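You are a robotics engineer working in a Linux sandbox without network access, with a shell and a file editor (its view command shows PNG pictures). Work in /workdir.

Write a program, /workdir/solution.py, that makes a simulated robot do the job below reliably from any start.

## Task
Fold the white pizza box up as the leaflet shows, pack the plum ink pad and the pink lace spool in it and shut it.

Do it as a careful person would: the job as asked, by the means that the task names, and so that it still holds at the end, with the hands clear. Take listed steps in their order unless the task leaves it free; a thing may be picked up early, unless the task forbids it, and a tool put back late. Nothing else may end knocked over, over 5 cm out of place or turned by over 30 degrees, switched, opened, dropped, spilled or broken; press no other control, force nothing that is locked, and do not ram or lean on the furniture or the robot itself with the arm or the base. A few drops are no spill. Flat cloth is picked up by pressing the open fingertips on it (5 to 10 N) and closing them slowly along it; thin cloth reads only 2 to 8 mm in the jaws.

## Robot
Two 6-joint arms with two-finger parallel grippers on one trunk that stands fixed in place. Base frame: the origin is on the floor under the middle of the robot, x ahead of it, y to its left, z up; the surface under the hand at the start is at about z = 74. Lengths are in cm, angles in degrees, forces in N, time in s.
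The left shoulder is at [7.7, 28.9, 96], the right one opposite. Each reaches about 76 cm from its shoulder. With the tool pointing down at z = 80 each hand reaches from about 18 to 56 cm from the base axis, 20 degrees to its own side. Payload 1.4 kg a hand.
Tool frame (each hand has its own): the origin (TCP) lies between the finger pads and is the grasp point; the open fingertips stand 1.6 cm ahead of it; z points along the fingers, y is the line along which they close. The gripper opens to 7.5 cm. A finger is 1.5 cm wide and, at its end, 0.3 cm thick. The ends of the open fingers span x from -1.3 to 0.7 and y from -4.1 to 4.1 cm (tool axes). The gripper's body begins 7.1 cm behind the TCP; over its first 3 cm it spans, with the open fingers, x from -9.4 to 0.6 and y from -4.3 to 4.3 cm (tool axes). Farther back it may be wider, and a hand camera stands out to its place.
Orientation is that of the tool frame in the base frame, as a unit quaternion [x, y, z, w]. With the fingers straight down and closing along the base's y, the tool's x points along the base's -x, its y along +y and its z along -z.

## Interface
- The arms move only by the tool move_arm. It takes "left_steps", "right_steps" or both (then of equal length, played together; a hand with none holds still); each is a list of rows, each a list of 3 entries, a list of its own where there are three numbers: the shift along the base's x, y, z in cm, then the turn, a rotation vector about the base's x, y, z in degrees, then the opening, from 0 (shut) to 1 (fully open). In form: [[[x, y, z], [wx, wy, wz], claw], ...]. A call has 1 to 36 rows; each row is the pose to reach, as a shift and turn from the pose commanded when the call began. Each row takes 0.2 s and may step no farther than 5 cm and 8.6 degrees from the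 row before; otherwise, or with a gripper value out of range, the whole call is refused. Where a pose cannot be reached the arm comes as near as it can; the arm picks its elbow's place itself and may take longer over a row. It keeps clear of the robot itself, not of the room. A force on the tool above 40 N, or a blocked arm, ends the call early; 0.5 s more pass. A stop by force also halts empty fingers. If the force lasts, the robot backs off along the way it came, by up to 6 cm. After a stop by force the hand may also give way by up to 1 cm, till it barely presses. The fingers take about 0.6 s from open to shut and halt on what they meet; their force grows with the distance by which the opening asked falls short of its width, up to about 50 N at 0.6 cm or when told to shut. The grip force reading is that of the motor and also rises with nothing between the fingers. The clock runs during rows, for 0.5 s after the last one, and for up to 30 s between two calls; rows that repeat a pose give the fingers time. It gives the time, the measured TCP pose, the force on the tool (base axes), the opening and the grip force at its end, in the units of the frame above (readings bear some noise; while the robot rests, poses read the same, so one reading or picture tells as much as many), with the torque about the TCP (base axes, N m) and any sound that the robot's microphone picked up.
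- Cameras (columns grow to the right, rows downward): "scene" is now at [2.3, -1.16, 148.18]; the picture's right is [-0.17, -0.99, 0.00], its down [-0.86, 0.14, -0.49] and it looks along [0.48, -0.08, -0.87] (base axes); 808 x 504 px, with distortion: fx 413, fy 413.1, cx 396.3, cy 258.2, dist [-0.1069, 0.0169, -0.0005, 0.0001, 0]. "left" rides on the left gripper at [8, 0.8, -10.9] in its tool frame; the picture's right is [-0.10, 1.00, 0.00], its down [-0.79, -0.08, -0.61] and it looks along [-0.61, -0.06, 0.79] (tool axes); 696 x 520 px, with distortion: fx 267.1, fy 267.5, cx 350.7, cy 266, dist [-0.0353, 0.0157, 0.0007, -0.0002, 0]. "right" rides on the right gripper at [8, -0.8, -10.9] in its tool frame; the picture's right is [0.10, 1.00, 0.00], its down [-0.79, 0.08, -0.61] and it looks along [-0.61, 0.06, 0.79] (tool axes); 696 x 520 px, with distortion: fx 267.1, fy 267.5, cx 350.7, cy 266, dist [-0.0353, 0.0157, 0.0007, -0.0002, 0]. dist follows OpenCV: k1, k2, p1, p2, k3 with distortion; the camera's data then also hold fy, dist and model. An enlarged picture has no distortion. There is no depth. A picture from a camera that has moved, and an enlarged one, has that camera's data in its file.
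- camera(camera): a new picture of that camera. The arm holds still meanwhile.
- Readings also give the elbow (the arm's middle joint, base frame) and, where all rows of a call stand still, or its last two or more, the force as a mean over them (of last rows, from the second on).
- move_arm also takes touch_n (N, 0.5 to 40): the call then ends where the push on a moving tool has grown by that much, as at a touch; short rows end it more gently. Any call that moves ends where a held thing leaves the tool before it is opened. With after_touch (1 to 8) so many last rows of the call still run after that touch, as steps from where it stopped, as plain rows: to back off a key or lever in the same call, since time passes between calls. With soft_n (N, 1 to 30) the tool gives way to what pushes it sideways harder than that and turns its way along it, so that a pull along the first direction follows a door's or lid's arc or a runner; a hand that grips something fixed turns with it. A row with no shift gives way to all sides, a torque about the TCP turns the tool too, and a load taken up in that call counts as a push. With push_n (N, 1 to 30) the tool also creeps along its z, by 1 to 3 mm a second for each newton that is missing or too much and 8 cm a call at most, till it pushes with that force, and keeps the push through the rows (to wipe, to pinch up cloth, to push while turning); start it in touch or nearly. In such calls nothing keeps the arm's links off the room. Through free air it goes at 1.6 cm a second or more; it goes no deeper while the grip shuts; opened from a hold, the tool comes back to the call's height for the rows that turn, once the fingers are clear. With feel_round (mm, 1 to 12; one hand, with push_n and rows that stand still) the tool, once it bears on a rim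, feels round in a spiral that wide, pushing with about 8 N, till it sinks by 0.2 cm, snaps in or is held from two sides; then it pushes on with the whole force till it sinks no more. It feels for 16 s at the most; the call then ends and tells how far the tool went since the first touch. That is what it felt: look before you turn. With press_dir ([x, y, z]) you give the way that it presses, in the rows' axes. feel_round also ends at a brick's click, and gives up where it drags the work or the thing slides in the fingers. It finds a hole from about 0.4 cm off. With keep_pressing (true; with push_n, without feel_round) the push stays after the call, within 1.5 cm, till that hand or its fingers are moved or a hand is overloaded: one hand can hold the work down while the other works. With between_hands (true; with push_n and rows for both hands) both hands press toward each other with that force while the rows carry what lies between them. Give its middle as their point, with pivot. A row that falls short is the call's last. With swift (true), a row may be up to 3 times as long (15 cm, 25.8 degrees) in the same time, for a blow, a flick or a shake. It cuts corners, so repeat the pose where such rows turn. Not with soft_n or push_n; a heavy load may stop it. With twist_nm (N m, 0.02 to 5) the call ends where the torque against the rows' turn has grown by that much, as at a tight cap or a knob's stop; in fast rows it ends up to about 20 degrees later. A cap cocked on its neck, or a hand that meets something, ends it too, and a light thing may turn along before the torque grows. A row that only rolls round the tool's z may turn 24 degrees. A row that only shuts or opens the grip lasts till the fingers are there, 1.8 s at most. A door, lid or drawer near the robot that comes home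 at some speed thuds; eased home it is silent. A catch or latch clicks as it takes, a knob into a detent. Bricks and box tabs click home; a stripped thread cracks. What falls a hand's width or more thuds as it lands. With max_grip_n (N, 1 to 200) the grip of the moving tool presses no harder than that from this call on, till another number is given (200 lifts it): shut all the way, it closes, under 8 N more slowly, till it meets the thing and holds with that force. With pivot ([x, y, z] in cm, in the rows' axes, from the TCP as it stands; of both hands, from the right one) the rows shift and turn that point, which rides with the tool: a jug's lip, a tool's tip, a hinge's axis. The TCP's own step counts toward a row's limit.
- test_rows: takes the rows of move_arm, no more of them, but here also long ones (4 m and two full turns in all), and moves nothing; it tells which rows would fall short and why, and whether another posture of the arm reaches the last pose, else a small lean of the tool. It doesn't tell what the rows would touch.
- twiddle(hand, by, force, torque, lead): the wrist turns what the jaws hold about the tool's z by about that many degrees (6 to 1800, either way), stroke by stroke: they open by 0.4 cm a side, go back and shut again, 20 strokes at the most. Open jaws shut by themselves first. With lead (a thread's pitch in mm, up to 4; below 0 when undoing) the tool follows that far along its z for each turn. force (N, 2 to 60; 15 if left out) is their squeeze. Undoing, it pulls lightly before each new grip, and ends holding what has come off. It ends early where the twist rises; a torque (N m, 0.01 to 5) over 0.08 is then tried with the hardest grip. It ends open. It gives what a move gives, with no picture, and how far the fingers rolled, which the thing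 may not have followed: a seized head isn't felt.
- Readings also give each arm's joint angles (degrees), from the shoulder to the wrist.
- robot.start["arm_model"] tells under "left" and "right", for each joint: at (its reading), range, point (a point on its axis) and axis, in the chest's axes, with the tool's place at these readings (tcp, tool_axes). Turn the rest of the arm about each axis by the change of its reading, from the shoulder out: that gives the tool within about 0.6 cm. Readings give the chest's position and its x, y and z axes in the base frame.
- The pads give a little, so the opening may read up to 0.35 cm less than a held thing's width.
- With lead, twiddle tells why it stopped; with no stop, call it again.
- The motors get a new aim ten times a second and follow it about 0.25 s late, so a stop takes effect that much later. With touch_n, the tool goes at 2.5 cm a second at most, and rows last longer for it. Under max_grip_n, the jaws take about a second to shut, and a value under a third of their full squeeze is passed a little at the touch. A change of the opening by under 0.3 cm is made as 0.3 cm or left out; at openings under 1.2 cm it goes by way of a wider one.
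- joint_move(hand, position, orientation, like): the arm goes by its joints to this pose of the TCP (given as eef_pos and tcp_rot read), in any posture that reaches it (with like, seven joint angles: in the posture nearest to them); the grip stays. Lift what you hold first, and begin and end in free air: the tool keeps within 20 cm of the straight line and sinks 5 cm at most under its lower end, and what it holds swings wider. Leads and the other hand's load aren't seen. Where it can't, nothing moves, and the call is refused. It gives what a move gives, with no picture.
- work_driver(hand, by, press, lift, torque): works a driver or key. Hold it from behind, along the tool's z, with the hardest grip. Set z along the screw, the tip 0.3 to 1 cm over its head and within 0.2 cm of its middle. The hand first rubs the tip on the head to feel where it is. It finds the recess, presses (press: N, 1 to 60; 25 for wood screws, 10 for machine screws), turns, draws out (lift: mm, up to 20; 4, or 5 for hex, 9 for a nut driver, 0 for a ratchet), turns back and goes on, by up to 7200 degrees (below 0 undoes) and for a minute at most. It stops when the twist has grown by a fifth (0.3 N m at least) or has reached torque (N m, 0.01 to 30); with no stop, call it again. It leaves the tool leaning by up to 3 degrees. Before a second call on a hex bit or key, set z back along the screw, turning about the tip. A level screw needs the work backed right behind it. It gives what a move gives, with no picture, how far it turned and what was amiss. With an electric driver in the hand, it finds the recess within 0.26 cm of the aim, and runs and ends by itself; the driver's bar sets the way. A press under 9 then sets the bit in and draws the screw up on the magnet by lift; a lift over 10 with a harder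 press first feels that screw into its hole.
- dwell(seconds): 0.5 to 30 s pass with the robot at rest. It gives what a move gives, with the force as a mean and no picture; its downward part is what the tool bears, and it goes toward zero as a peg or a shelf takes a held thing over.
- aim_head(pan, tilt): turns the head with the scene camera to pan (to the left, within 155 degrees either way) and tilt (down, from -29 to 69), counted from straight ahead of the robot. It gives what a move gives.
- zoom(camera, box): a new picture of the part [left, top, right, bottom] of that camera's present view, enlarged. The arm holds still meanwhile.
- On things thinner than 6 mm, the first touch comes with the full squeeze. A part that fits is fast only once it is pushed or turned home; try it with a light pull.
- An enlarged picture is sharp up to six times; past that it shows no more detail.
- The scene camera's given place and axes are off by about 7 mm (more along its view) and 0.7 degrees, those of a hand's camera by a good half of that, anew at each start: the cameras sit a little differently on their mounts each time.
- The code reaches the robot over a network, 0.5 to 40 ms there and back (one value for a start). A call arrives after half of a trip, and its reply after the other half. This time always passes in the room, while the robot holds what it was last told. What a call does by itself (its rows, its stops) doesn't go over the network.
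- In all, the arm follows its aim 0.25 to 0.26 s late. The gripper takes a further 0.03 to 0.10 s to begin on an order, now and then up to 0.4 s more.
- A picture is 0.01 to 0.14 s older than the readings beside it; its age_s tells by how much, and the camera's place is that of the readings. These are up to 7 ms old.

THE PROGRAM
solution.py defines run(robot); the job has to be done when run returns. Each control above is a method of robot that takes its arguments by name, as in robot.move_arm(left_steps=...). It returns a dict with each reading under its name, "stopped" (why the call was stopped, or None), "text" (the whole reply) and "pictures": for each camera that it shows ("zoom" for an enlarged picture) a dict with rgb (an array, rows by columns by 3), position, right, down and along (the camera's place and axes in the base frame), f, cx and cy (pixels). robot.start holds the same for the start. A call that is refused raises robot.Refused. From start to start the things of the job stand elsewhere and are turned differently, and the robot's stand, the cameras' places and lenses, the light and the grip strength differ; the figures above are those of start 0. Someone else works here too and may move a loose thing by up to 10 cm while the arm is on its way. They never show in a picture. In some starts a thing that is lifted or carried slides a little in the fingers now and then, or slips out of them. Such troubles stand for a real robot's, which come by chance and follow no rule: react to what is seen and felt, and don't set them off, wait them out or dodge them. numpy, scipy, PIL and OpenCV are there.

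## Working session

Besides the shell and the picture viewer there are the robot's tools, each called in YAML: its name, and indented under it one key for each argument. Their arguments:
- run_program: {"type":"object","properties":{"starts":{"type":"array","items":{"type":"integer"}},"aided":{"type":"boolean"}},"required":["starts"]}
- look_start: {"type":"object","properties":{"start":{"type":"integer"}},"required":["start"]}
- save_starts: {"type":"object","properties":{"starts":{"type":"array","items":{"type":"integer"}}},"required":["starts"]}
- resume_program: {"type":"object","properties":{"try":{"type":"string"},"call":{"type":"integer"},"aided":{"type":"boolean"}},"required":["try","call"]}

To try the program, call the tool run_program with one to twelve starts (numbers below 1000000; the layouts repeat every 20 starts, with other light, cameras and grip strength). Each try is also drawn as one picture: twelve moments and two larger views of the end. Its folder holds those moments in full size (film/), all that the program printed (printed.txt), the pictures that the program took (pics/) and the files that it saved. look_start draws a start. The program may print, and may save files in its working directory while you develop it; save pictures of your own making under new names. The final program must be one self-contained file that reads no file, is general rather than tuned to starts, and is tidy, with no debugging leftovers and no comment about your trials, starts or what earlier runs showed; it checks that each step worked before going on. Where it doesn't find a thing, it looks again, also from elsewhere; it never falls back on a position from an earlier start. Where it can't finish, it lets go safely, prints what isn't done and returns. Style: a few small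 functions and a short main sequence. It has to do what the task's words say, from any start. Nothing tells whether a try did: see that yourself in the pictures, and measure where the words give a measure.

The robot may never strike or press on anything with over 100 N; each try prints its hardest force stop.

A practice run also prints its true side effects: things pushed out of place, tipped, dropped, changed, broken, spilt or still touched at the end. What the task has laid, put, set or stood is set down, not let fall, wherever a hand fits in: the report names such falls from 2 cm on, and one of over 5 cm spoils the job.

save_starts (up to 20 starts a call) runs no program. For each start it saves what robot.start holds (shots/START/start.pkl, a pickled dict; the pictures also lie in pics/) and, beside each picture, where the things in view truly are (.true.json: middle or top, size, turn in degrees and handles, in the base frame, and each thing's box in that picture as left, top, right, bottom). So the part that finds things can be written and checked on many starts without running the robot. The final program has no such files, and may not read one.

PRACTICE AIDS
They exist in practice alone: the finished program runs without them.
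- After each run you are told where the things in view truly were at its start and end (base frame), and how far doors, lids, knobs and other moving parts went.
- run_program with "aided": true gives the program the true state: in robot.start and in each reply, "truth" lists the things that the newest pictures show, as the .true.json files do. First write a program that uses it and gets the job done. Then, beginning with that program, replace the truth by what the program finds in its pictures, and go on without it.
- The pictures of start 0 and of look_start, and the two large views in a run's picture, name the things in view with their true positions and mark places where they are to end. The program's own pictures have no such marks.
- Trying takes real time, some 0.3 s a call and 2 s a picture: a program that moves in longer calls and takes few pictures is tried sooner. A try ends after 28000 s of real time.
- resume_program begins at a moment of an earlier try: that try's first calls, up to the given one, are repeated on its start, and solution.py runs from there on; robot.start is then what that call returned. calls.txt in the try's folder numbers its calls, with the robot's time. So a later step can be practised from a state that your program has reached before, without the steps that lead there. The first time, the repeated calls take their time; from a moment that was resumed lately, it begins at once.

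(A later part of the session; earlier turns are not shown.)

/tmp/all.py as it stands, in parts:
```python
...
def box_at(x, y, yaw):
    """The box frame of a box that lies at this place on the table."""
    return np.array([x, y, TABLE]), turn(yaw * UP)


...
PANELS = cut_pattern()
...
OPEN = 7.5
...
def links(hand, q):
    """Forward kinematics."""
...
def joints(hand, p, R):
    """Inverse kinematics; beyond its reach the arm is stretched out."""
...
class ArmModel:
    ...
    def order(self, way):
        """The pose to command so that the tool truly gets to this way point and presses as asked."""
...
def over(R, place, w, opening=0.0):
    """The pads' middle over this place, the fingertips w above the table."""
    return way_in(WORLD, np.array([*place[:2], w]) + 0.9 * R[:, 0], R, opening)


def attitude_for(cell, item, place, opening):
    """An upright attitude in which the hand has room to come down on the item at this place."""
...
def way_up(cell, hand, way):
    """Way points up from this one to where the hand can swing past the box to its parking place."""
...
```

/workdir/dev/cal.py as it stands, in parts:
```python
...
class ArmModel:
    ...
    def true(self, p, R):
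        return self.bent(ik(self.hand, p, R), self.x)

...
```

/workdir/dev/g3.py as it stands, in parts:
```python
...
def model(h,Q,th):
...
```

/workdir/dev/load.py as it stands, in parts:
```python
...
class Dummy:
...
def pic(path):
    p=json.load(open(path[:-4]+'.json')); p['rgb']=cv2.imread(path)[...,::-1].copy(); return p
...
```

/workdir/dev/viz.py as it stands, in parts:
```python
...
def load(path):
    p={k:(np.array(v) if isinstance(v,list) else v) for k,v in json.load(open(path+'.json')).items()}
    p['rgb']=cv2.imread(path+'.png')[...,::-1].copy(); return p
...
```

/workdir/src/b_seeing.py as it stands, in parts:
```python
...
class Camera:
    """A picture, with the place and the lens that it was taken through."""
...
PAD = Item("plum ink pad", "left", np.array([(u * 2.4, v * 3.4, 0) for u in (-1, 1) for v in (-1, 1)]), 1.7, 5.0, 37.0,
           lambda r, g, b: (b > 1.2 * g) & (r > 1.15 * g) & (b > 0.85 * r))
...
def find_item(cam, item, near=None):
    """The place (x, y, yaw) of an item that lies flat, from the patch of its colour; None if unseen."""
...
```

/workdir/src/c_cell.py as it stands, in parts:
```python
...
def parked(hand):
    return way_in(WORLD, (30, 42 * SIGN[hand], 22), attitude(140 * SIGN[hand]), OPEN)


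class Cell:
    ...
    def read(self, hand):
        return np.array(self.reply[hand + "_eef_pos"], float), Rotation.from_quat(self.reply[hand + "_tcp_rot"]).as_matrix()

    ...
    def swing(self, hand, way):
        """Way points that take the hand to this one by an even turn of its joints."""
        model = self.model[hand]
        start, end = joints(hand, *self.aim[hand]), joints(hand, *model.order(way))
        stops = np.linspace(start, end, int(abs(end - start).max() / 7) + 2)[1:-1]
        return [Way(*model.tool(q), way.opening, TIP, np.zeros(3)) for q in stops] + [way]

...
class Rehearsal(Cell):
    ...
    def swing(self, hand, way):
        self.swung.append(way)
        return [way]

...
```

```bash
cd /workdir && cat dev/load.py dev/debug.py dev/b.py dev/x3.py dev/x2.py; ls runs/123_start246/pics | grep png | tail -22; python3 - <<'E'
import cv2,glob,numpy as np
fs=sorted(glob.glob('/workdir/runs/123_start246/pics/*.png'))[-18:]
ims=[]
for f in fs:
    im=cv2.resize(cv2.imread(f),(400,250)); cv2.putText(im,f.split('/')[-1],(5,20),0,0.6,(0,0,255),2); ims.append(im)
while len(ims)%4: ims.append(np.zeros_like(ims[0]))
cv2.imwrite('/workdir/dev/v.png',np.vstack([np.hstack(ims[i:i+4]) for i in range(0,len(ims),4)]))
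E
```

```text
"""exec this to get the final program's names (offline work)"""
import sys,pickle,json,glob,time
_src=''.join(open(f).read() for f in sorted(glob.glob('/workdir/src/*.py')))
open('/tmp/all.py','w').write(_src)
exec(compile(_src,'/tmp/all.py','exec'))
np.set_printoptions(precision=2,suppress=True,linewidth=200)
class Dummy:
    start=pickle.load(open('/workdir/shots/17/start.pkl','rb'))
def states():
    """(step, angles before) through the job"""
    c=Cell(Dummy()); c.distances=np.full(GRID.shape[:2],50.0); out=[]
    for st in [*sum(tray_stages(),[]),*LID_STEPS,SHUT]:
        if 'bend the near' in st.what: continue
        out.append((st,dict(c.angles)))
        c.clicks=2*('front' in c.angles and c.angles['front']>85); r=Rehearsal(c,partial(st.act,attempt=0)); c.angles=r.angles
        if 'crease the far' in st.what: c.angles['near']=32
        if 'lift the front' in st.what: c.angles['front']=3
    return out
import zlib
def pic(path):
    p=json.load(open(path[:-4]+'.json')); p['rgb']=cv2.imread(path)[...,::-1].copy(); return p
def cell_of(run,tag='ready'):
    d=pickle.loads(zlib.decompress(pickle.load(open(glob.glob(f'/workdir/runs/{run}')[0]+'/marks.pkl','rb'))[tag])); cell=Cell(Dummy())
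    for h,(x,droop) in d.pop("x").items(): cell.model[h].x=x
    cell.eye=Camera.__new__(Camera); cell.eye.__dict__.update(d.pop("eye"),image=np.zeros((504,808,3),np.float32))
    cell.items={n:(PAD if n==PAD.name else SPOOL,p) for n,p in d.pop("items").items()}; d.pop('calls'); cell.__dict__.update(d); cell.pinch=None; return cell
def log_of(run): return pickle.load(open(glob.glob(f'/workdir/runs/{run}')[0]+'/log.pkl','rb'))
def sheet(ims,cols=3,w=530,out='/tmp/a.png'):
    ims=[cv2.imread(p) if isinstance(p,str) else np.ascontiguousarray(p[...,::-1]) for p in ims]
    ims=[cv2.resize(i,(w,int(w*i.shape[0]/i.shape[1])),interpolation=cv2.INTER_AREA) for i in ims]
    h=max(i.shape[0] for i in ims); S=np.zeros(((len(ims)+cols-1)//cols*h,cols*w,3),np.uint8)
    for k,i in enumerate(ims): S[k//cols*h:k//cols*h+i.shape[0],k%cols*w:(k%cols+1)*w]=i
    cv2.imwrite(out,S)
import functools
@functools.lru_cache
def white_of(run):
    d=glob.glob(f'/workdir/runs/{run}')[0]; w=Camera(pic(sorted(glob.glob(d+'/pics/*zoom.png'))[0])).whiteness(); w=w[(w>.7)&(w<1.15)]
    c=np.percentile(w,90)
    for _ in range(2): c=np.median(w[w>0.93*c])
    return c
def look_data(run,n):
    """camera, evidence, cell args of the look that ended at call n"""
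    log,looks=log_of(run); d=glob.glob(f'/workdir/runs/{run}')[0]
    k,p,R,args,out=[l for l in looks if l[0]==n][-1]
    i=[j for j,l in enumerate(looks) if l[0]==n][-1]
    zs=sorted(glob.glob(d+'/pics/*zoom.png'),key=lambda s:int(s.split('/')[-1].split('_')[0])); allz=[x[0] for x in log if x[1]=='zoom']
    cam=Camera(pic(zs[len(zs)-len(allz)+allz.index(n)])).at(p,R)
    r=[x[4] for x in log if x[0]==n][0]
    arms=[links(h,joints(h,np.array(r[h+'_eef_pos']),Rotation.from_quat(r[h+'_tcp_rot']).as_matrix())) for h in HANDS]
    return cam,card_evidence(cam,hidden_by_robot(cam,arms),white_of(run)),args,out,r
def overlay(cam,ev,place,angles):
    im=np.clip(cam.image,0,255).astype(np.uint8); m=drawn(cam,box_at(*place),angles,np.zeros(ev.shape,np.uint8))&3
    e=np.dstack([(127+120*ev).astype(np.uint8)]*3); cv2.drawContours(e,cv2.findContours(m,cv2.RETR_LIST,cv2.CHAIN_APPROX_NONE)[0],-1,(255,0,0),1)
    return im,e
def true_box(r):
    t=r.get('truth') or []; t=t['things'] if isinstance(t,dict) else t
    b=[x for x in t if x['name']=='white pizza box'][0]
    return np.array([*b['centre'][:2],(b['yaw']+360)%360-180])
def backdrop_of(cam,obst):
    rows, columns = np.array([(20, 90), (20, 170), (80, 90), (80, 170)]).T
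    lift = cv2.getPerspectiveTransform(np.float32([columns, rows]).T.copy(), np.float32(cam.pixels(GRID[rows, columns])))
    return cv2.warpPerspective(cv2.morphologyEx(obst,cv2.MORPH_CLOSE,np.ones((1,31))), lift, cam.image.shape[1::-1])


# ================================================================ DEV LAYER
import pickle, base64, zlib, time, signal
np.set_printoptions(precision=2, suppress=True, linewidth=200)
NAMES = {"left side": "far", "right side": "near", "left front ear": "far front ear", "right front ear": "near front ear", "left back ear": "far back ear", "right back ear": "near back ear", "front wall": "front", "wall top": "top", "inner wall": "inner", "back wall": "back", "lid": "lid", "lid flap": "flap", "left lid wing": "far wing", "right lid wing": "near wing"}
SHORT = lambda n: n if " " not in n else "".join(w[0] for w in n.split())
class DBG: calls = 0; log = []; marks = {}; told = {}; verbose = 0; lines = []; looks = []
def say(*a, level=0):
    s = re.sub(r"\[ +", "[", re.sub(" +", " ", " ".join(map(str, a))))
    DBG.lines.append(s)
    if level <= DBG.verbose: print(s)
def truth(cell):
    t = cell.reply.get("truth") or []
    return {x["name"].replace("white pizza box ", ""): x for x in (t["things"] if isinstance(t, dict) else t)}
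def true_place(cell):
    b = truth(cell).get("white pizza box")
    return None if not b or "centre" not in b else np.array([*b["centre"][:2], (b["yaw"] + 360) % 360 - 180, b["tilt"]])
def true_angles(cell):
    T = truth(cell); return {v: T[k]["now"] for k, v in NAMES.items() if k in T and "now" in T[k]}
_call = Cell.call
def call(self, control, **k):
    r = _call(self, control, **k); DBG.calls += 1
    A = true_angles(self); ch = {n: a for n, a in A.items() if abs(a - DBG.told.get(n, 0)) >= 1.5}; DBG.told.update(ch)
    import traceback
    where = "<".join(f.name for f in traceback.extract_stack()[::-1] if f.name not in ("call", "play", "move", "go", "<module>", "<lambda>", "run", "achieve", "try_step", "look_", "do_job", "experiment", "persist", "prepare", "touch_", "bear_") and "solution" in f.filename)[:26]
    DBG.log.append((DBG.calls, control, where, dict(self.aim), {a: b for a, b in r.items() if a not in ("pictures", "arm_model")}))
    heard = [l for l in r["text"].split("\n") if "heard" in l]
    if control == "move_arm":
        s = f"#{DBG.calls} {where}"
        for h in HANDS:
            if h + "_steps" in k and self.read(h)[0][2] < 90: s += f" {h[0].upper()}{self.box[1].T @ (self.model[h].tool(joints(h, *self.read(h)))[0] - self.box[0])}|{np.linalg.norm(r[h + '_wrist_force']):.0f} w{self.width(h):.1f}"
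        say(s, true_place(self), *(f"{SHORT(n)}={a:.0f}" for n, a in ch.items()), *heard, level=2)
    if r["stopped"] or "out of reach" in r["text"]: say(f"#{DBG.calls} {where} STOP", (r["stopped"] or "")[:110], [l[:150] for l in r["text"].split("\n") if "out of reach" in l], level=1 if "left the tool" in (r["stopped"] or "") else 0)
    return r
Cell.call = call
_fit = fit_box
_play = Cell.play
def play(self, rows, options):
    left = _play(self, rows, options)
    if DBG.lines and re.match(r"#\d+ (raise_side|lift_edge|hold_down)", DBG.lines[-1]):
        h = next(iter(rows[0])); DBG.lines[-1] += re.sub(" +", " ", f" F{np.round(self.box[1].T @ self.feel(h, TIP)[1], 1)}")
    return left
Cell.play = play
def fit_box(*a):
    out = _fit(*a); DBG.fit = out[2]; DBG.looks.append((DBG.calls, a[0].p, a[0].R, a[3:], out)); return out
_look = Cell.look
def look_(self, *free, **expected):
    try: return _look(self, *free, **expected)
    finally:
        A, tp = true_angles(self), true_place(self)
        say(f"#{DBG.calls} look", np.round(place_of(self.box), 1), "" if tp is None else np.round(place_of(self.box) - tp[:3], 1), f"fit {DBG.fit:.2f}", *(f"{SHORT(n)}={self.angles[n]:.0f}" + (f"/{A[n]:.0f}" if n in A else "") for n in (*free, *expected)), level=1)
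Cell.look = look_
_touch = Cell.touch
def touch_(self, hand, way):
    z = self.model[hand].x[2]; _touch(self, hand, way); say(f"touch {hand} {self.model[hand].x[2] - z:.2f}", level=1)
Cell.touch = touch_
def mark(cell, tag):
    d = {k: v for k, v in cell.__dict__.items() if k not in ("robot", "reply", "model", "eye", "items")}
    d.update(x={h: (m.x, 0) for h, m in cell.model.items()}, eye={**cell.eye.__dict__, "image": None}, items={n: p for n, (_, p) in cell.items.items()}, calls=DBG.calls, pinch=bool(cell.pinch), hold=None, in_hand=None)
    DBG.marks[tag] = zlib.compress(pickle.dumps(d)); say("MARK", tag, DBG.calls, level=1)
def restore(cell, blob):
    d = pickle.loads(zlib.decompress(blob))
    for h, (x, droop) in d.pop("x").items(): cell.model[h].x = x
    cell.eye = Camera.__new__(Camera); cell.eye.__dict__.update(d.pop("eye"), image=np.zeros((504, 808, 3), np.float32))
    cell.items = {n: (PAD if n == PAD.name else SPOOL, p) for n, p in d.pop("items").items()}
    DBG.calls = d.pop("calls"); cell.__dict__.update(d)
    cell.pinch = on_wall(cell) if d.get("pinch") or d.get("pinching") else None
    return cell
def flush():
    pickle.dump(DBG.marks, open("marks.pkl", "wb")); pickle.dump((DBG.log, DBG.looks), open("log.pkl", "wb")); open("trace.txt", "w").write("\n".join(DBG.lines))
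_Stopped_init = Stopped.__init__
def _stopped(self, *a): _Stopped_init(self, *a); say("Stopped:", str(a[0])[:60])
Stopped.__init__ = _stopped
_try_step = try_step
class Enough(Exception): pass
DBG.until = None
def try_step(cell, step, *a):
    n = DBG.calls
    why = _try_step(cell, step, *a)
    A = true_angles(cell)
    say(f"== {step.what} #{n}-{DBG.calls} at", np.round(place_of(cell.box)), *(f"{SHORT(k)}={cell.angles[k]:.0f}" + (f"/{A[k]:.0f}" if k in A else "") for k in dict.fromkeys("+".join(step.limits).split("+"))), "" if is_done(cell, step) else "NOT DONE")
    mark(cell, step.what if is_done(cell, step) else f"failed {DBG.calls}")
    if DBG.until and DBG.until in step.what and is_done(cell, step): raise Enough()
    return why
_persist = persist
def persist(cell, what, attempt):
    n = DBG.calls; _persist(cell, what, attempt); say(f"== {what} #{n}-{DBG.calls}", level=0 if "pack" in what or DBG.calls - n > 40 else 1); mark(cell, what)
    if DBG.until and DBG.until in what: raise Enough()
def run(robot):
    import resource; resource.setrlimit(resource.RLIMIT_CPU, (1500, 1500))
    DBG.calls = 0; DBG.log = []; DBG.marks = {}; DBG.told = {}; DBG.lines = []; DBG.looks = []
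    cell = Cell(robot); t = time.time()
    if STATE: restore(cell, base64.b64decode(STATE))
    try: experiment(cell)
    except (Unfinished, Stopped, Enough) as why: say("ENDED:", why)
    finally: say(f"calls {DBG.calls} real {time.time() - t:.0f}s"); flush()
#!/usr/bin/env python3
"""b.py exp.py [rundir tag]: src + dev layer + experiment -> solution.py"""
import sys,glob,pickle,base64,zlib
src=''.join(open(f).read() for f in sorted(glob.glob('/workdir/src/*.py')))+open('/workdir/dev/debug.py').read()
state=None
if len(sys.argv)>2:
    blob=pickle.load(open(glob.glob(f'/workdir/runs/{sys.argv[2]}')[0]+'/marks.pkl','rb'))[sys.argv[3]]
    state=base64.b64encode(blob); print('resume call',pickle.loads(zlib.decompress(blob))['calls'],len(state))
src+=f'STATE={state!r}\n'+open('/workdir/dev/'+sys.argv[1]).read()
compile(src,'solution.py','exec'); open('/workdir/solution.py','w').write(src)
def experiment(cell):
    DBG.verbose=-1
    try: prepare(cell); do_job(cell); print("ALL DONE", DBG.calls)
    except Unfinished as why: withdraw(cell); print("UNFINISHED", why, DBG.calls)
def experiment(cell):
    DBG.verbose = 0
    do_job(cell)
427_zoom.png
430_zoom.png
439_zoom.png
442_zoom.png
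450_zoom.png
454_zoom.png
461_zoom.png
464_zoom.png
468_zoom.png
469_zoom.png
477_zoom.png
478_zoom.png
479_zoom.png
486_zoom.png
487_zoom.png
488_zoom.png
495_zoom.png
496_zoom.png
497_zoom.png
506_zoom.png
507_zoom.png
508_zoom.png
```

View /workdir/dev/v.png

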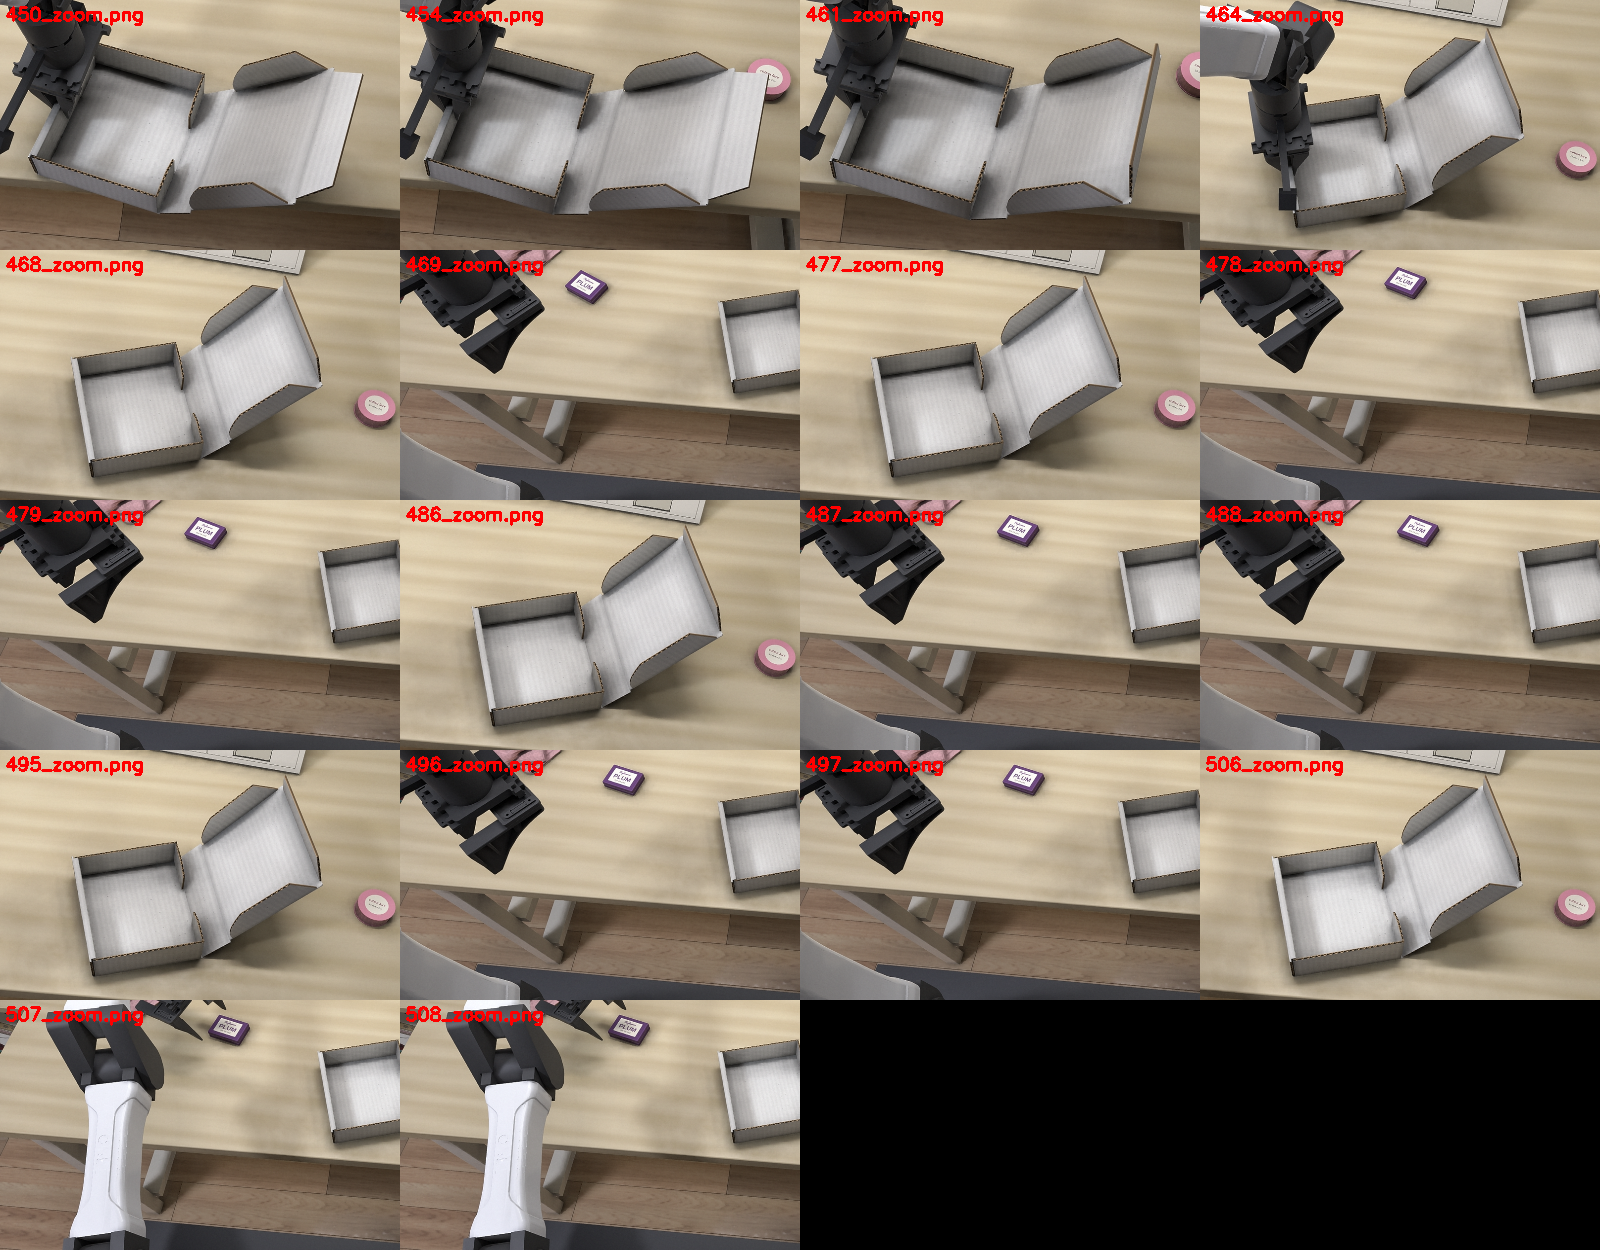

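```bash
cd /workdir && cat src/b_seeing.py | sed -n 1,400p | grep -n "def find_item" ; sed -n '/^Item/,/^def /p;/^def find_item/,/^def /p' src/b_seeing.py; cat > /tmp/t.py <<'E'
exec(open('/workdir/dev/load.py').read())
cell=Cell(Dummy()); cell.box=box_at(46.6,4.2,10); cell.angles.update({n:90 for n in PANELS if n!='floor'}); cell.angles.update(back=25,lid=20)
cell.aim['left']=cell.model['left'].order(parked('left'))
for f in ('469','478','487','496'):
    cam=Camera(pic(f'/workdir/runs/123_start246/pics/{f}_zoom.png'))
    place=find_item(cam,PAD); print(f,place)
    hand='left'
    R=attitude_for(cell,PAD,place,OPEN)
    down=way_up(cell,hand,over(R,place,1,OPEN))[::-1]
    ways=cell.swing(hand,down[0])+down+[over(R,place,5.3,OPEN)]
    for w in ways:
        o=cell.model[hand].order(w); q=joints(hand,*o)
        print(w.p,q,links(hand,q).p, o[0])
E
python3 /tmp/t.py
```

```text
279:def find_item(cam, item, near=None):
Item = namedtuple("Item", "name hand rim height width keep_off colour")
PAD = Item("plum ink pad", "left", np.array([(u * 2.4, v * 3.4, 0) for u in (-1, 1) for v in (-1, 1)]), 1.7, 5.0, 37.0,
           lambda r, g, b: (b > 1.2 * g) & (r > 1.15 * g) & (b > 0.85 * r))
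SPOOL = Item("pink lace spool", "right", np.array([(*cs(a), 0) for a in range(0, 360, 20)]) * 2.7, 1.8, 5.4, 28.0,
             lambda r, g, b: (r > 1.3 * g) & (b > 0.9 * g) & (b < 1.22 * g) & (r > 1.12 * b))


def patches(cam, colour):
def find_item(cam, item, near=None):
    """The place (x, y, yaw) of an item that lies flat, from the patch of its colour; None if unseen."""
    def outline(x):
        rim = item.rim @ turn(x[2] * UP).T + [x[0], x[1], TABLE]
        return cv2.convexHull(cam.pixels(np.vstack([rim, rim + item.height * UP])).astype(np.float32))

    def overlap(x):
        mine = outline(x)
        both = cv2.intersectConvexConvex(mine, patch)[0]
        return both / (cv2.contourArea(mine) + cv2.contourArea(patch) - both + 1e-6)

    found = [(0.0, None)]
    for patch in patches(cam, item.colour):
        x, y, _ = cam.on_level(patch.mean(0), TABLE + item.height / 2)[0]
        start = max((np.array([x, y, yaw]) for yaw in range(-90, 90, 15)), key=overlap)
        if overlap(start) > 0.4 and (near is None or math.dist((x, y), near[:2]) < 14):
            found.append(climb(overlap, start, np.diag([1, 1, 15]), (0.5, 0.2, 0.08, 0.03))[::-1])
    fit, place = max(found, key=lambda pair: pair[0])
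    return place if fit > 0.79 else None
469 [ 58.93  42.78 -27.  ]
[32.09 41.75 97.31] [-17.18  10.32  95.75  75.05  90.36 -50.31] [32.34 41.8  97.01] [32.34 41.8  97.01]
[33.73 41.86 96.92] [-17.15  15.21  90.77  75.69  90.36 -43.41] [33.97 41.9  96.59] [33.97 41.9  96.59]
[35.38 41.92 96.35] [-17.11  20.09  85.78  76.33  90.36 -36.51] [35.61 41.96 96.  ] [35.61 41.96 96.  ]
[37.03 41.93 95.6 ] [-17.07  24.98  80.8   76.97  90.36 -29.6 ] [37.24 41.98 95.24] [37.24 41.98 95.24]
[38.67 41.91 94.68] [-17.04  29.87  75.82  77.61  90.35 -22.7 ] [38.86 41.95 94.3 ] [38.86 41.95 94.3 ]
[40.29 41.85 93.6 ] [-17.    34.75  70.84  78.25  90.35 -15.8 ] [40.46 41.89 93.2 ] [40.46 41.89 93.2 ]
[41.86 41.76 92.36] [-16.96  39.64  65.86  78.89  90.35  -8.89] [42.01 41.8  91.94] [42.01 41.8  91.94]
[43.38 41.63 90.97] [-16.93  44.52  60.87  79.53  90.35  -1.99] [43.51 41.68 90.54] [43.51 41.68 90.54]
[44.84 41.49 89.44] [-16.89  49.41  55.89  80.17  90.35   4.92] [44.94 41.53 88.99] [44.94 41.53 88.99]
[46.22 41.32 87.77] [-16.85  54.3   50.91  80.8   90.35  11.82] [46.29 41.37 87.32] [46.29 41.37 87.32]
[47.51 41.13 85.99] [-16.81  59.18  45.93  81.44  90.35  18.72] [47.55 41.19 85.52] [47.55 41.19 85.52]
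[48.69 40.93 84.1 ] [-16.78  64.07  40.95  82.08  90.35  25.63] [48.7  40.99 83.62] [48.7  40.99 83.62]
[49.75 40.73 82.12] [-16.74  68.96  35.96  82.72  90.35  32.53] [49.73 40.79 81.63] [49.73 40.79 81.63]
[50.68 40.52 80.05] [-16.7   73.84  30.98  83.36  90.35  39.43] [50.63 40.58 79.56] [50.63 40.58 79.56]
[51.48 40.3  77.92] [-16.67  78.73  26.    84.    90.35  46.34] [51.39 40.37 77.42] [51.39 40.37 77.42]
[51.48 40.3  77.92] [-16.67  78.73  26.    84.    90.35  46.34] [51.39 40.37 77.42] [51.39 40.37 77.42]
[58.8  42.53 80.82] [-16.68  81.44  13.78  85.14  90.35  46.32] [54.65 41.36 79.65] [54.65 41.36 79.65]
478 [ 60.33  39.13 -19.95]
[33.88 42.21 97.25] [-16.14  11.53  94.31  74.26  90.11 -62.9 ] [34.14 42.26 96.93] [34.14 42.26 96.93]
[37.29 42.64 96.69] [-15.06  17.63  87.89  74.11  89.87 -68.57] [37.54 42.69 96.34] [37.54 42.69 96.34]
[40.66 42.9  95.86] [-13.98  23.73  81.47  73.95  89.62 -74.25] [40.91 42.94 95.46] [40.91 42.94 95.46]
[43.96 42.96 94.75] [-12.9   29.82  75.05  73.8   89.37 -79.93] [44.2  43.   94.32] [44.2  43.   94.32]
[47.15 42.84 93.39] [-11.82  35.92  68.64  73.65  89.13 -85.61] [47.37 42.88 92.93] [47.37 42.88 92.93]
[50.19 42.53 91.8 ] [-10.74  42.02  62.22  73.5   88.88 -91.29] [50.38 42.56 91.31] [50.38 42.56 91.31]
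[53.04 42.03 89.98] [ -9.66  48.12  55.8   73.34  88.64 -96.97] [53.21 42.06 89.48] [53.21 42.06 89.48]
[55.67 41.35 87.98] [  -8.57   54.22   49.38   73.19   88.39 -102.64] [55.82 41.38 87.46] [55.82 41.38 87.46]
[58.04 40.5  85.81] [  -7.49   60.32   42.96   73.04   88.14 -108.32] [58.16 40.53 85.27] [58.16 40.53 85.27]
[60.13 39.5  83.5 ] [  -6.41   66.41   36.54   72.88   87.9  -114.  ] [60.23 39.52 82.95] [60.23 39.52 82.95]
[60.13 39.5  83.5 ] [  -6.41   66.41   36.54   72.88   87.9  -114.  ] [60.23 39.52 82.95] [60.23 39.52 82.95]
[60.3  39.44 80.81] [  -6.42   66.81   41.91   67.12   87.9  -116.29] [60.38 39.47 80.26] [60.38 39.47 80.26]
487 [ 61.08  36.63 -19.95]
[33.75 42.08 97.39] [-15.98  11.27  94.31  74.55  90.15 -62.33] [34.02 42.12 97.07] [34.02 42.12 97.07]
[37.04 42.38 97.  ] [-14.75  17.11  87.9   74.69  89.94 -67.45] [37.3  42.42 96.64] [37.3  42.42 96.64]
[40.29 42.5  96.34] [-13.51  22.95  81.48  74.82  89.73 -72.56] [40.54 42.53 95.95] [40.54 42.53 95.95]
[43.47 42.42 95.44] [-12.27  28.79  75.06  74.96  89.52 -77.68] [43.71 42.46 95.02] [43.71 42.46 95.02]
[46.55 42.16 94.3 ] [-11.03  34.63  68.65  75.1   89.31 -82.79] [46.78 42.19 93.85] [46.78 42.19 93.85]
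[49.5  41.71 92.94] [ -9.79  40.47  62.23  75.23  89.11 -87.91] [49.7  41.74 92.46] [49.7  41.74 92.46]
[52.27 41.08 91.38] [ -8.56  46.31  55.81  75.37  88.9  -93.02] [52.45 41.11 90.88] [52.45 41.11 90.88]
[54.84 40.27 89.64] [ -7.32  52.15  49.4   75.51  88.69 -98.14] [55.   40.3  89.11] [55.   40.3  89.11]
[57.17 39.31 87.73] [  -6.08   57.99   42.98   75.65   88.48 -103.25] [57.31 39.33 87.19] [57.31 39.33 87.19]
[59.25 38.19 85.68] [  -4.84   63.83   36.56   75.78   88.27 -108.37] [59.37 38.21 85.12] [59.37 38.21 85.12]
[61.05 36.94 83.51] [  -3.61   69.67   30.15   75.92   88.06 -113.48] [61.14 36.95 82.95] [61.14 36.95 82.95]
[61.05 36.94 83.51] [  -3.61   69.67   30.15   75.92   88.06 -113.48] [61.14 36.95 82.95] [61.14 36.95 82.95]
[61.05 36.94 80.81] [  -3.61   69.34   36.93   69.46   88.06 -113.48] [61.12 36.95 80.25] [61.12 36.95 80.25]
496 [ 61.38  35.53 -16.65]
[33.78 42.01 97.38] [-15.86  11.65  93.94  74.91  90.18 -61.91] [34.04 42.05 97.06] [34.04 42.05 97.06]
[37.07 42.23 96.92] [-14.49  17.86  87.14  75.4   90.01 -66.6 ] [37.32 42.27 96.56] [37.32 42.27 96.56]
[40.32 42.25 96.17] [-13.13  24.07  80.35  75.9   89.83 -71.28] [40.56 42.29 95.78] [40.56 42.29 95.78]
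[43.47 42.07 95.14] [-11.76  30.29  73.55  76.4   89.65 -75.97] [43.7  42.11 94.71] [43.7  42.11 94.71]
[46.5  41.7  93.83] [-10.4   36.5   66.76  76.89  89.48 -80.66] [46.7  41.73 93.37] [46.7  41.73 93.37]
[49.35 41.13 92.28] [ -9.03  42.72  59.97  77.39  89.3  -85.35] [49.53 41.15 91.79] [49.53 41.15 91.79]
[52.   40.37 90.49] [ -7.67  48.93  53.17  77.88  89.12 -90.04] [52.15 40.39 89.98] [52.15 40.39 89.98]
[54.4  39.44 88.49] [ -6.3   55.14  46.38  78.38  88.95 -94.73] [54.53 39.46 87.97] [54.53 39.46 87.97]
[56.53 38.35 86.32] [ -4.94  61.36  39.59  78.88  88.77 -99.41] [56.63 38.37 85.78] [56.63 38.37 85.78]
[58.36 37.12 84.  ] [  -3.57   67.57   32.79   79.37   88.59 -104.1 ] [58.42 37.14 83.44] [58.42 37.14 83.44]
[59.86 35.78 81.56] [  -2.2    73.79   26.     79.87   88.42 -108.79] [59.89 35.78 80.99] [59.89 35.78 80.99]
[59.86 35.78 81.56] [  -2.2    73.79   26.     79.87   88.42 -108.79] [59.89 35.78 80.99] [59.89 35.78 80.99]
[61.34 35.83 80.81] [  -2.21   71.87   31.91   71.8    88.42 -108.79] [61.4  35.84 80.25] [61.4  35.84 80.25]
```

```bash
cd /workdir && python3 dev/b.py x3.py && python3 - <<'E'
import json,glob,math
for s in range(20):
    f=glob.glob(f'/workdir/shots/{s}/pics/*scene*.true.json') or glob.glob(f'/workdir/shots/{s}/*.true.json')
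    T={}
    for g in glob.glob(f'/workdir/shots/{s}/**/*.true.json',recursive=True):
        t=json.load(open(g)); t=t['things'] if isinstance(t,dict) else t
        for x in t: T[x['name']]=x
    o=[]
    for n,y0 in (('plum ink pad',30),('pink lace spool',-30)):
        if n in T:
            c=T[n]['centre']; o.append(f"{n[:4]} ({c[0]:.1f},{c[1]:.1f}) yaw {T[n].get('yaw',0):.0f} r={math.hypot(c[0]-6,c[1]-y0):.1f}")
    print(s,*o)
E
```

```text
0 plum (51.4,29.0) yaw -57 r=45.4 pink (51.1,-40.3) yaw -86 r=46.3
1 plum (32.3,28.0) yaw -97 r=26.4 pink (35.2,-39.3) yaw -55 r=30.6
2 plum (36.0,17.7) yaw -82 r=32.4 pink (31.5,-50.4) yaw -100 r=32.7
3 plum (32.8,25.6) yaw -114 r=27.2 pink (30.4,-40.6) yaw -97 r=26.6
4 plum (50.5,22.3) yaw -97 r=45.2 pink (53.0,-41.4) yaw -101 r=48.4
5 plum (49.7,37.6) yaw -108 r=44.4 pink (46.2,-35.1) yaw -99 r=40.5
6 plum (57.1,42.5) yaw -116 r=52.6 pink (50.6,-30.6) yaw -113 r=44.6
7 plum (40.6,36.3) yaw -80 r=35.2 pink (37.5,-29.3) yaw -93 r=31.5
8 plum (40.2,26.7) yaw -59 r=34.4 pink (42.3,-35.1) yaw -94 r=36.7
9 plum (40.8,20.9) yaw -128 r=36.0 pink (47.3,-43.4) yaw -82 r=43.4
10 plum (35.9,26.4) yaw -66 r=30.1 pink (32.1,-37.6) yaw -82 r=27.2
11 plum (40.7,40.9) yaw -79 r=36.4 pink (40.3,-29.6) yaw -73 r=34.3
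12 plum (53.0,27.7) yaw -77 r=47.1 pink (51.9,-35.7) yaw -102 r=46.3
13 plum (46.6,20.8) yaw -114 r=41.6 pink (49.4,-49.7) yaw -99 r=47.7
14 plum (31.9,35.3) yaw -51 r=26.4 pink (35.6,-35.7) yaw -87 r=30.1
15 plum (32.6,37.9) yaw -57 r=27.7 pink (37.7,-35.1) yaw -106 r=32.1
16 plum (36.3,30.7) yaw -66 r=30.3 pink (35.5,-39.2) yaw -123 r=30.9
17 plum (47.3,34.3) yaw -69 r=41.5 pink (47.8,-30.7) yaw -83 r=41.8
18 plum (40.7,32.2) yaw -90 r=34.8 pink (37.0,-38.0) yaw -86 r=32.0
19 plum (44.8,18.7) yaw -110 r=40.4 pink (45.4,-48.9) yaw -109 r=43.7
```

run_program:
  starts: [246]
  aided: true

```text
start 246: the program ran to its end; ended at 1106 s after 446 calls; force stops 6, the hardest at 72 N; side effects: none; picture: runs/124_start246/film.png
truly, at the start (base frame, cm): white pizza box middle [51.1, 12.4, 74.1], turned -169.0 degrees; plum ink pad middle [57.1, 42.5, 74.8], turned -116.0 degrees; white pizza box inside top [51.2, 12.2, 74.3], turned -169.0 degrees; pink lace spool middle [50.6, -30.6, 74.9], turned -113.0 degrees; white pizza box right front ear middle [38.3, 20.5, 74.1], turned to -0.0 degrees (shut 90.0, open 0.0); white pizza box right side middle [40.3, 10.2, 74.1], turned to 0.0 degrees (shut 90.0, open 0.0); white pizza box front wall middle [49.1, 22.5, 74.1], turned to -0.0 degrees (shut 90.0, open 0.0); white pizza box wall top middle [48.6, 25.2, 74.1], turned to -0.0 degrees (shut 90.0, open 0.0); white pizza box inner wall middle [48.1, 27.8, 74.1], turned to 0.0 degrees (shut 90.0, open 0.0); white pizza box right back ear middle [42.3, 0.1, 74.1], turned to 0.0 degrees (shut 90.0, open 0.0); white pizza box back wall middle [53.2, 2.2, 74.1], turned to -0.0 degrees (shut 90.0, open 0.0); white pizza box left front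 ear middle [59.9, 24.8, 74.1], turned to -0.0 degrees (shut 90.0, open 0.0); white pizza box left side middle [62.0, 14.5, 74.1], turned to 0.0 degrees (shut 90.0, open 0.0); white pizza box right lid wing middle [45.3, -9.6, 74.1], turned to 0.0 degrees (shut 90.0, open 0.0); white pizza box left back ear middle [64.0, 4.5, 74.1], turned to 0.0 degrees (shut 90.0, open 0.0); white pizza box lid middle [55.1, -7.4, 74.1], turned to 0.0 degrees (shut 90.0, open 0.0)
truly, at the end (base frame, cm): white pizza box middle [46.5, 4.9, 74.1], turned -163.0 degrees; plum ink pad middle [60.4, 30.8, 74.8], turned -92.0 degrees; white pizza box inside top [46.5, 4.7, 74.3], turned -163.0 degrees; pink lace spool middle [50.6, -30.6, 74.9], turned -113.0 degrees; white pizza box right lid wing middle [43.4, -12.8, 83.9], turned to 92.9 degrees (shut 90.0, open 0.0); white pizza box lid flap middle [52.9, -16.3, 89.1], turned to 60.8 degrees (shut 90.0, open 0.0); white pizza box wall top middle [44.3, 12.2, 79.0], turned to 87.5 degrees (shut 90.0, open 0.0); white pizza box front wall middle [44.2, 12.5, 76.6], turned to 89.4 degrees (shut 90.0, open 0.0); white pizza box inner wall middle [44.4, 11.8, 76.6], turned to 91.6 degrees (shut 90.0, open 0.0); white pizza box lid middle [51.4, -11.4, 82.3], turned to 0.1 degrees (shut 90.0, open 0.0)
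truly, parts that move: white pizza box right front ear turns from 90 (shut) to 0 (open) degrees: -0 at the start, -51 to 152.5 on the way, 89.6 at the end; white pizza box right side turns from 90 (shut) to 0 (open) degrees: 0 at the start, 0 to 152.4 on the way, 90.8 at the end; white pizza box front wall turns from 90 (shut) to 0 (open) degrees: -0 at the start, -1.2 to 91.4 on the way, 89.4 at the end; white pizza box wall top turns from 90 (shut) to 0 (open) degrees: -0 at the start, -0.1 to 90.6 on the way, 87.5 at the end; white pizza box inner wall turns from 90 (shut) to 0 (open) degrees: 0 at the start, 0 to 109.9 on the way, 91.6 at the end; white pizza box right back ear turns from 90 (shut) to 0 (open) degrees: 0 at the start, -51 to 151.7 on the way, 89.2 at the end; white pizza box back wall turns from 90 (shut) to 0 (open) degrees: -0 at the start, -1.4 to 90.6 on the way, 41.7 at the end; white pizza box left front ear turns from 90 (shut) to 0 (open) degrees: -0 at the start, -73.1 to 152.8 on the way, 89.6 at the end
Broke off an attempt to pack the plum ink pad: stopped in row 4 (left hand): the force on the tool passed its limit at 40 N (the readings are from after the stop); the commanded pose is now the measured one
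Broke off an attempt to pack the plum ink pad: stopped in row 18 (left hand): the force on the tool passed its limit at 68 N (the readings are from after the stop); the commanded pose is now the measured one
Broke off an attempt to pack the plum ink pad: stopped in row 20 (left hand): the force on the tool passed its limit at 72 N (the readings are from after the stop); the commanded pose is now the measured one
Broke off an attempt to pack the plum ink pad: out of reach, approached as far as the arm can: row 12 (row 12: joint 4 at its end (1 is at the shoulder); short by 0.7 cm and 1.0 degrees)
Broke off an attempt to pack the plum ink pad: out of reach, approached as far as the arm can: row 12 (row 12: joint 4 at its end (1 is at the shoulder); short by 0.7 cm and 1.0 degrees)
UNFINISHED pack the plum ink pad 446
```

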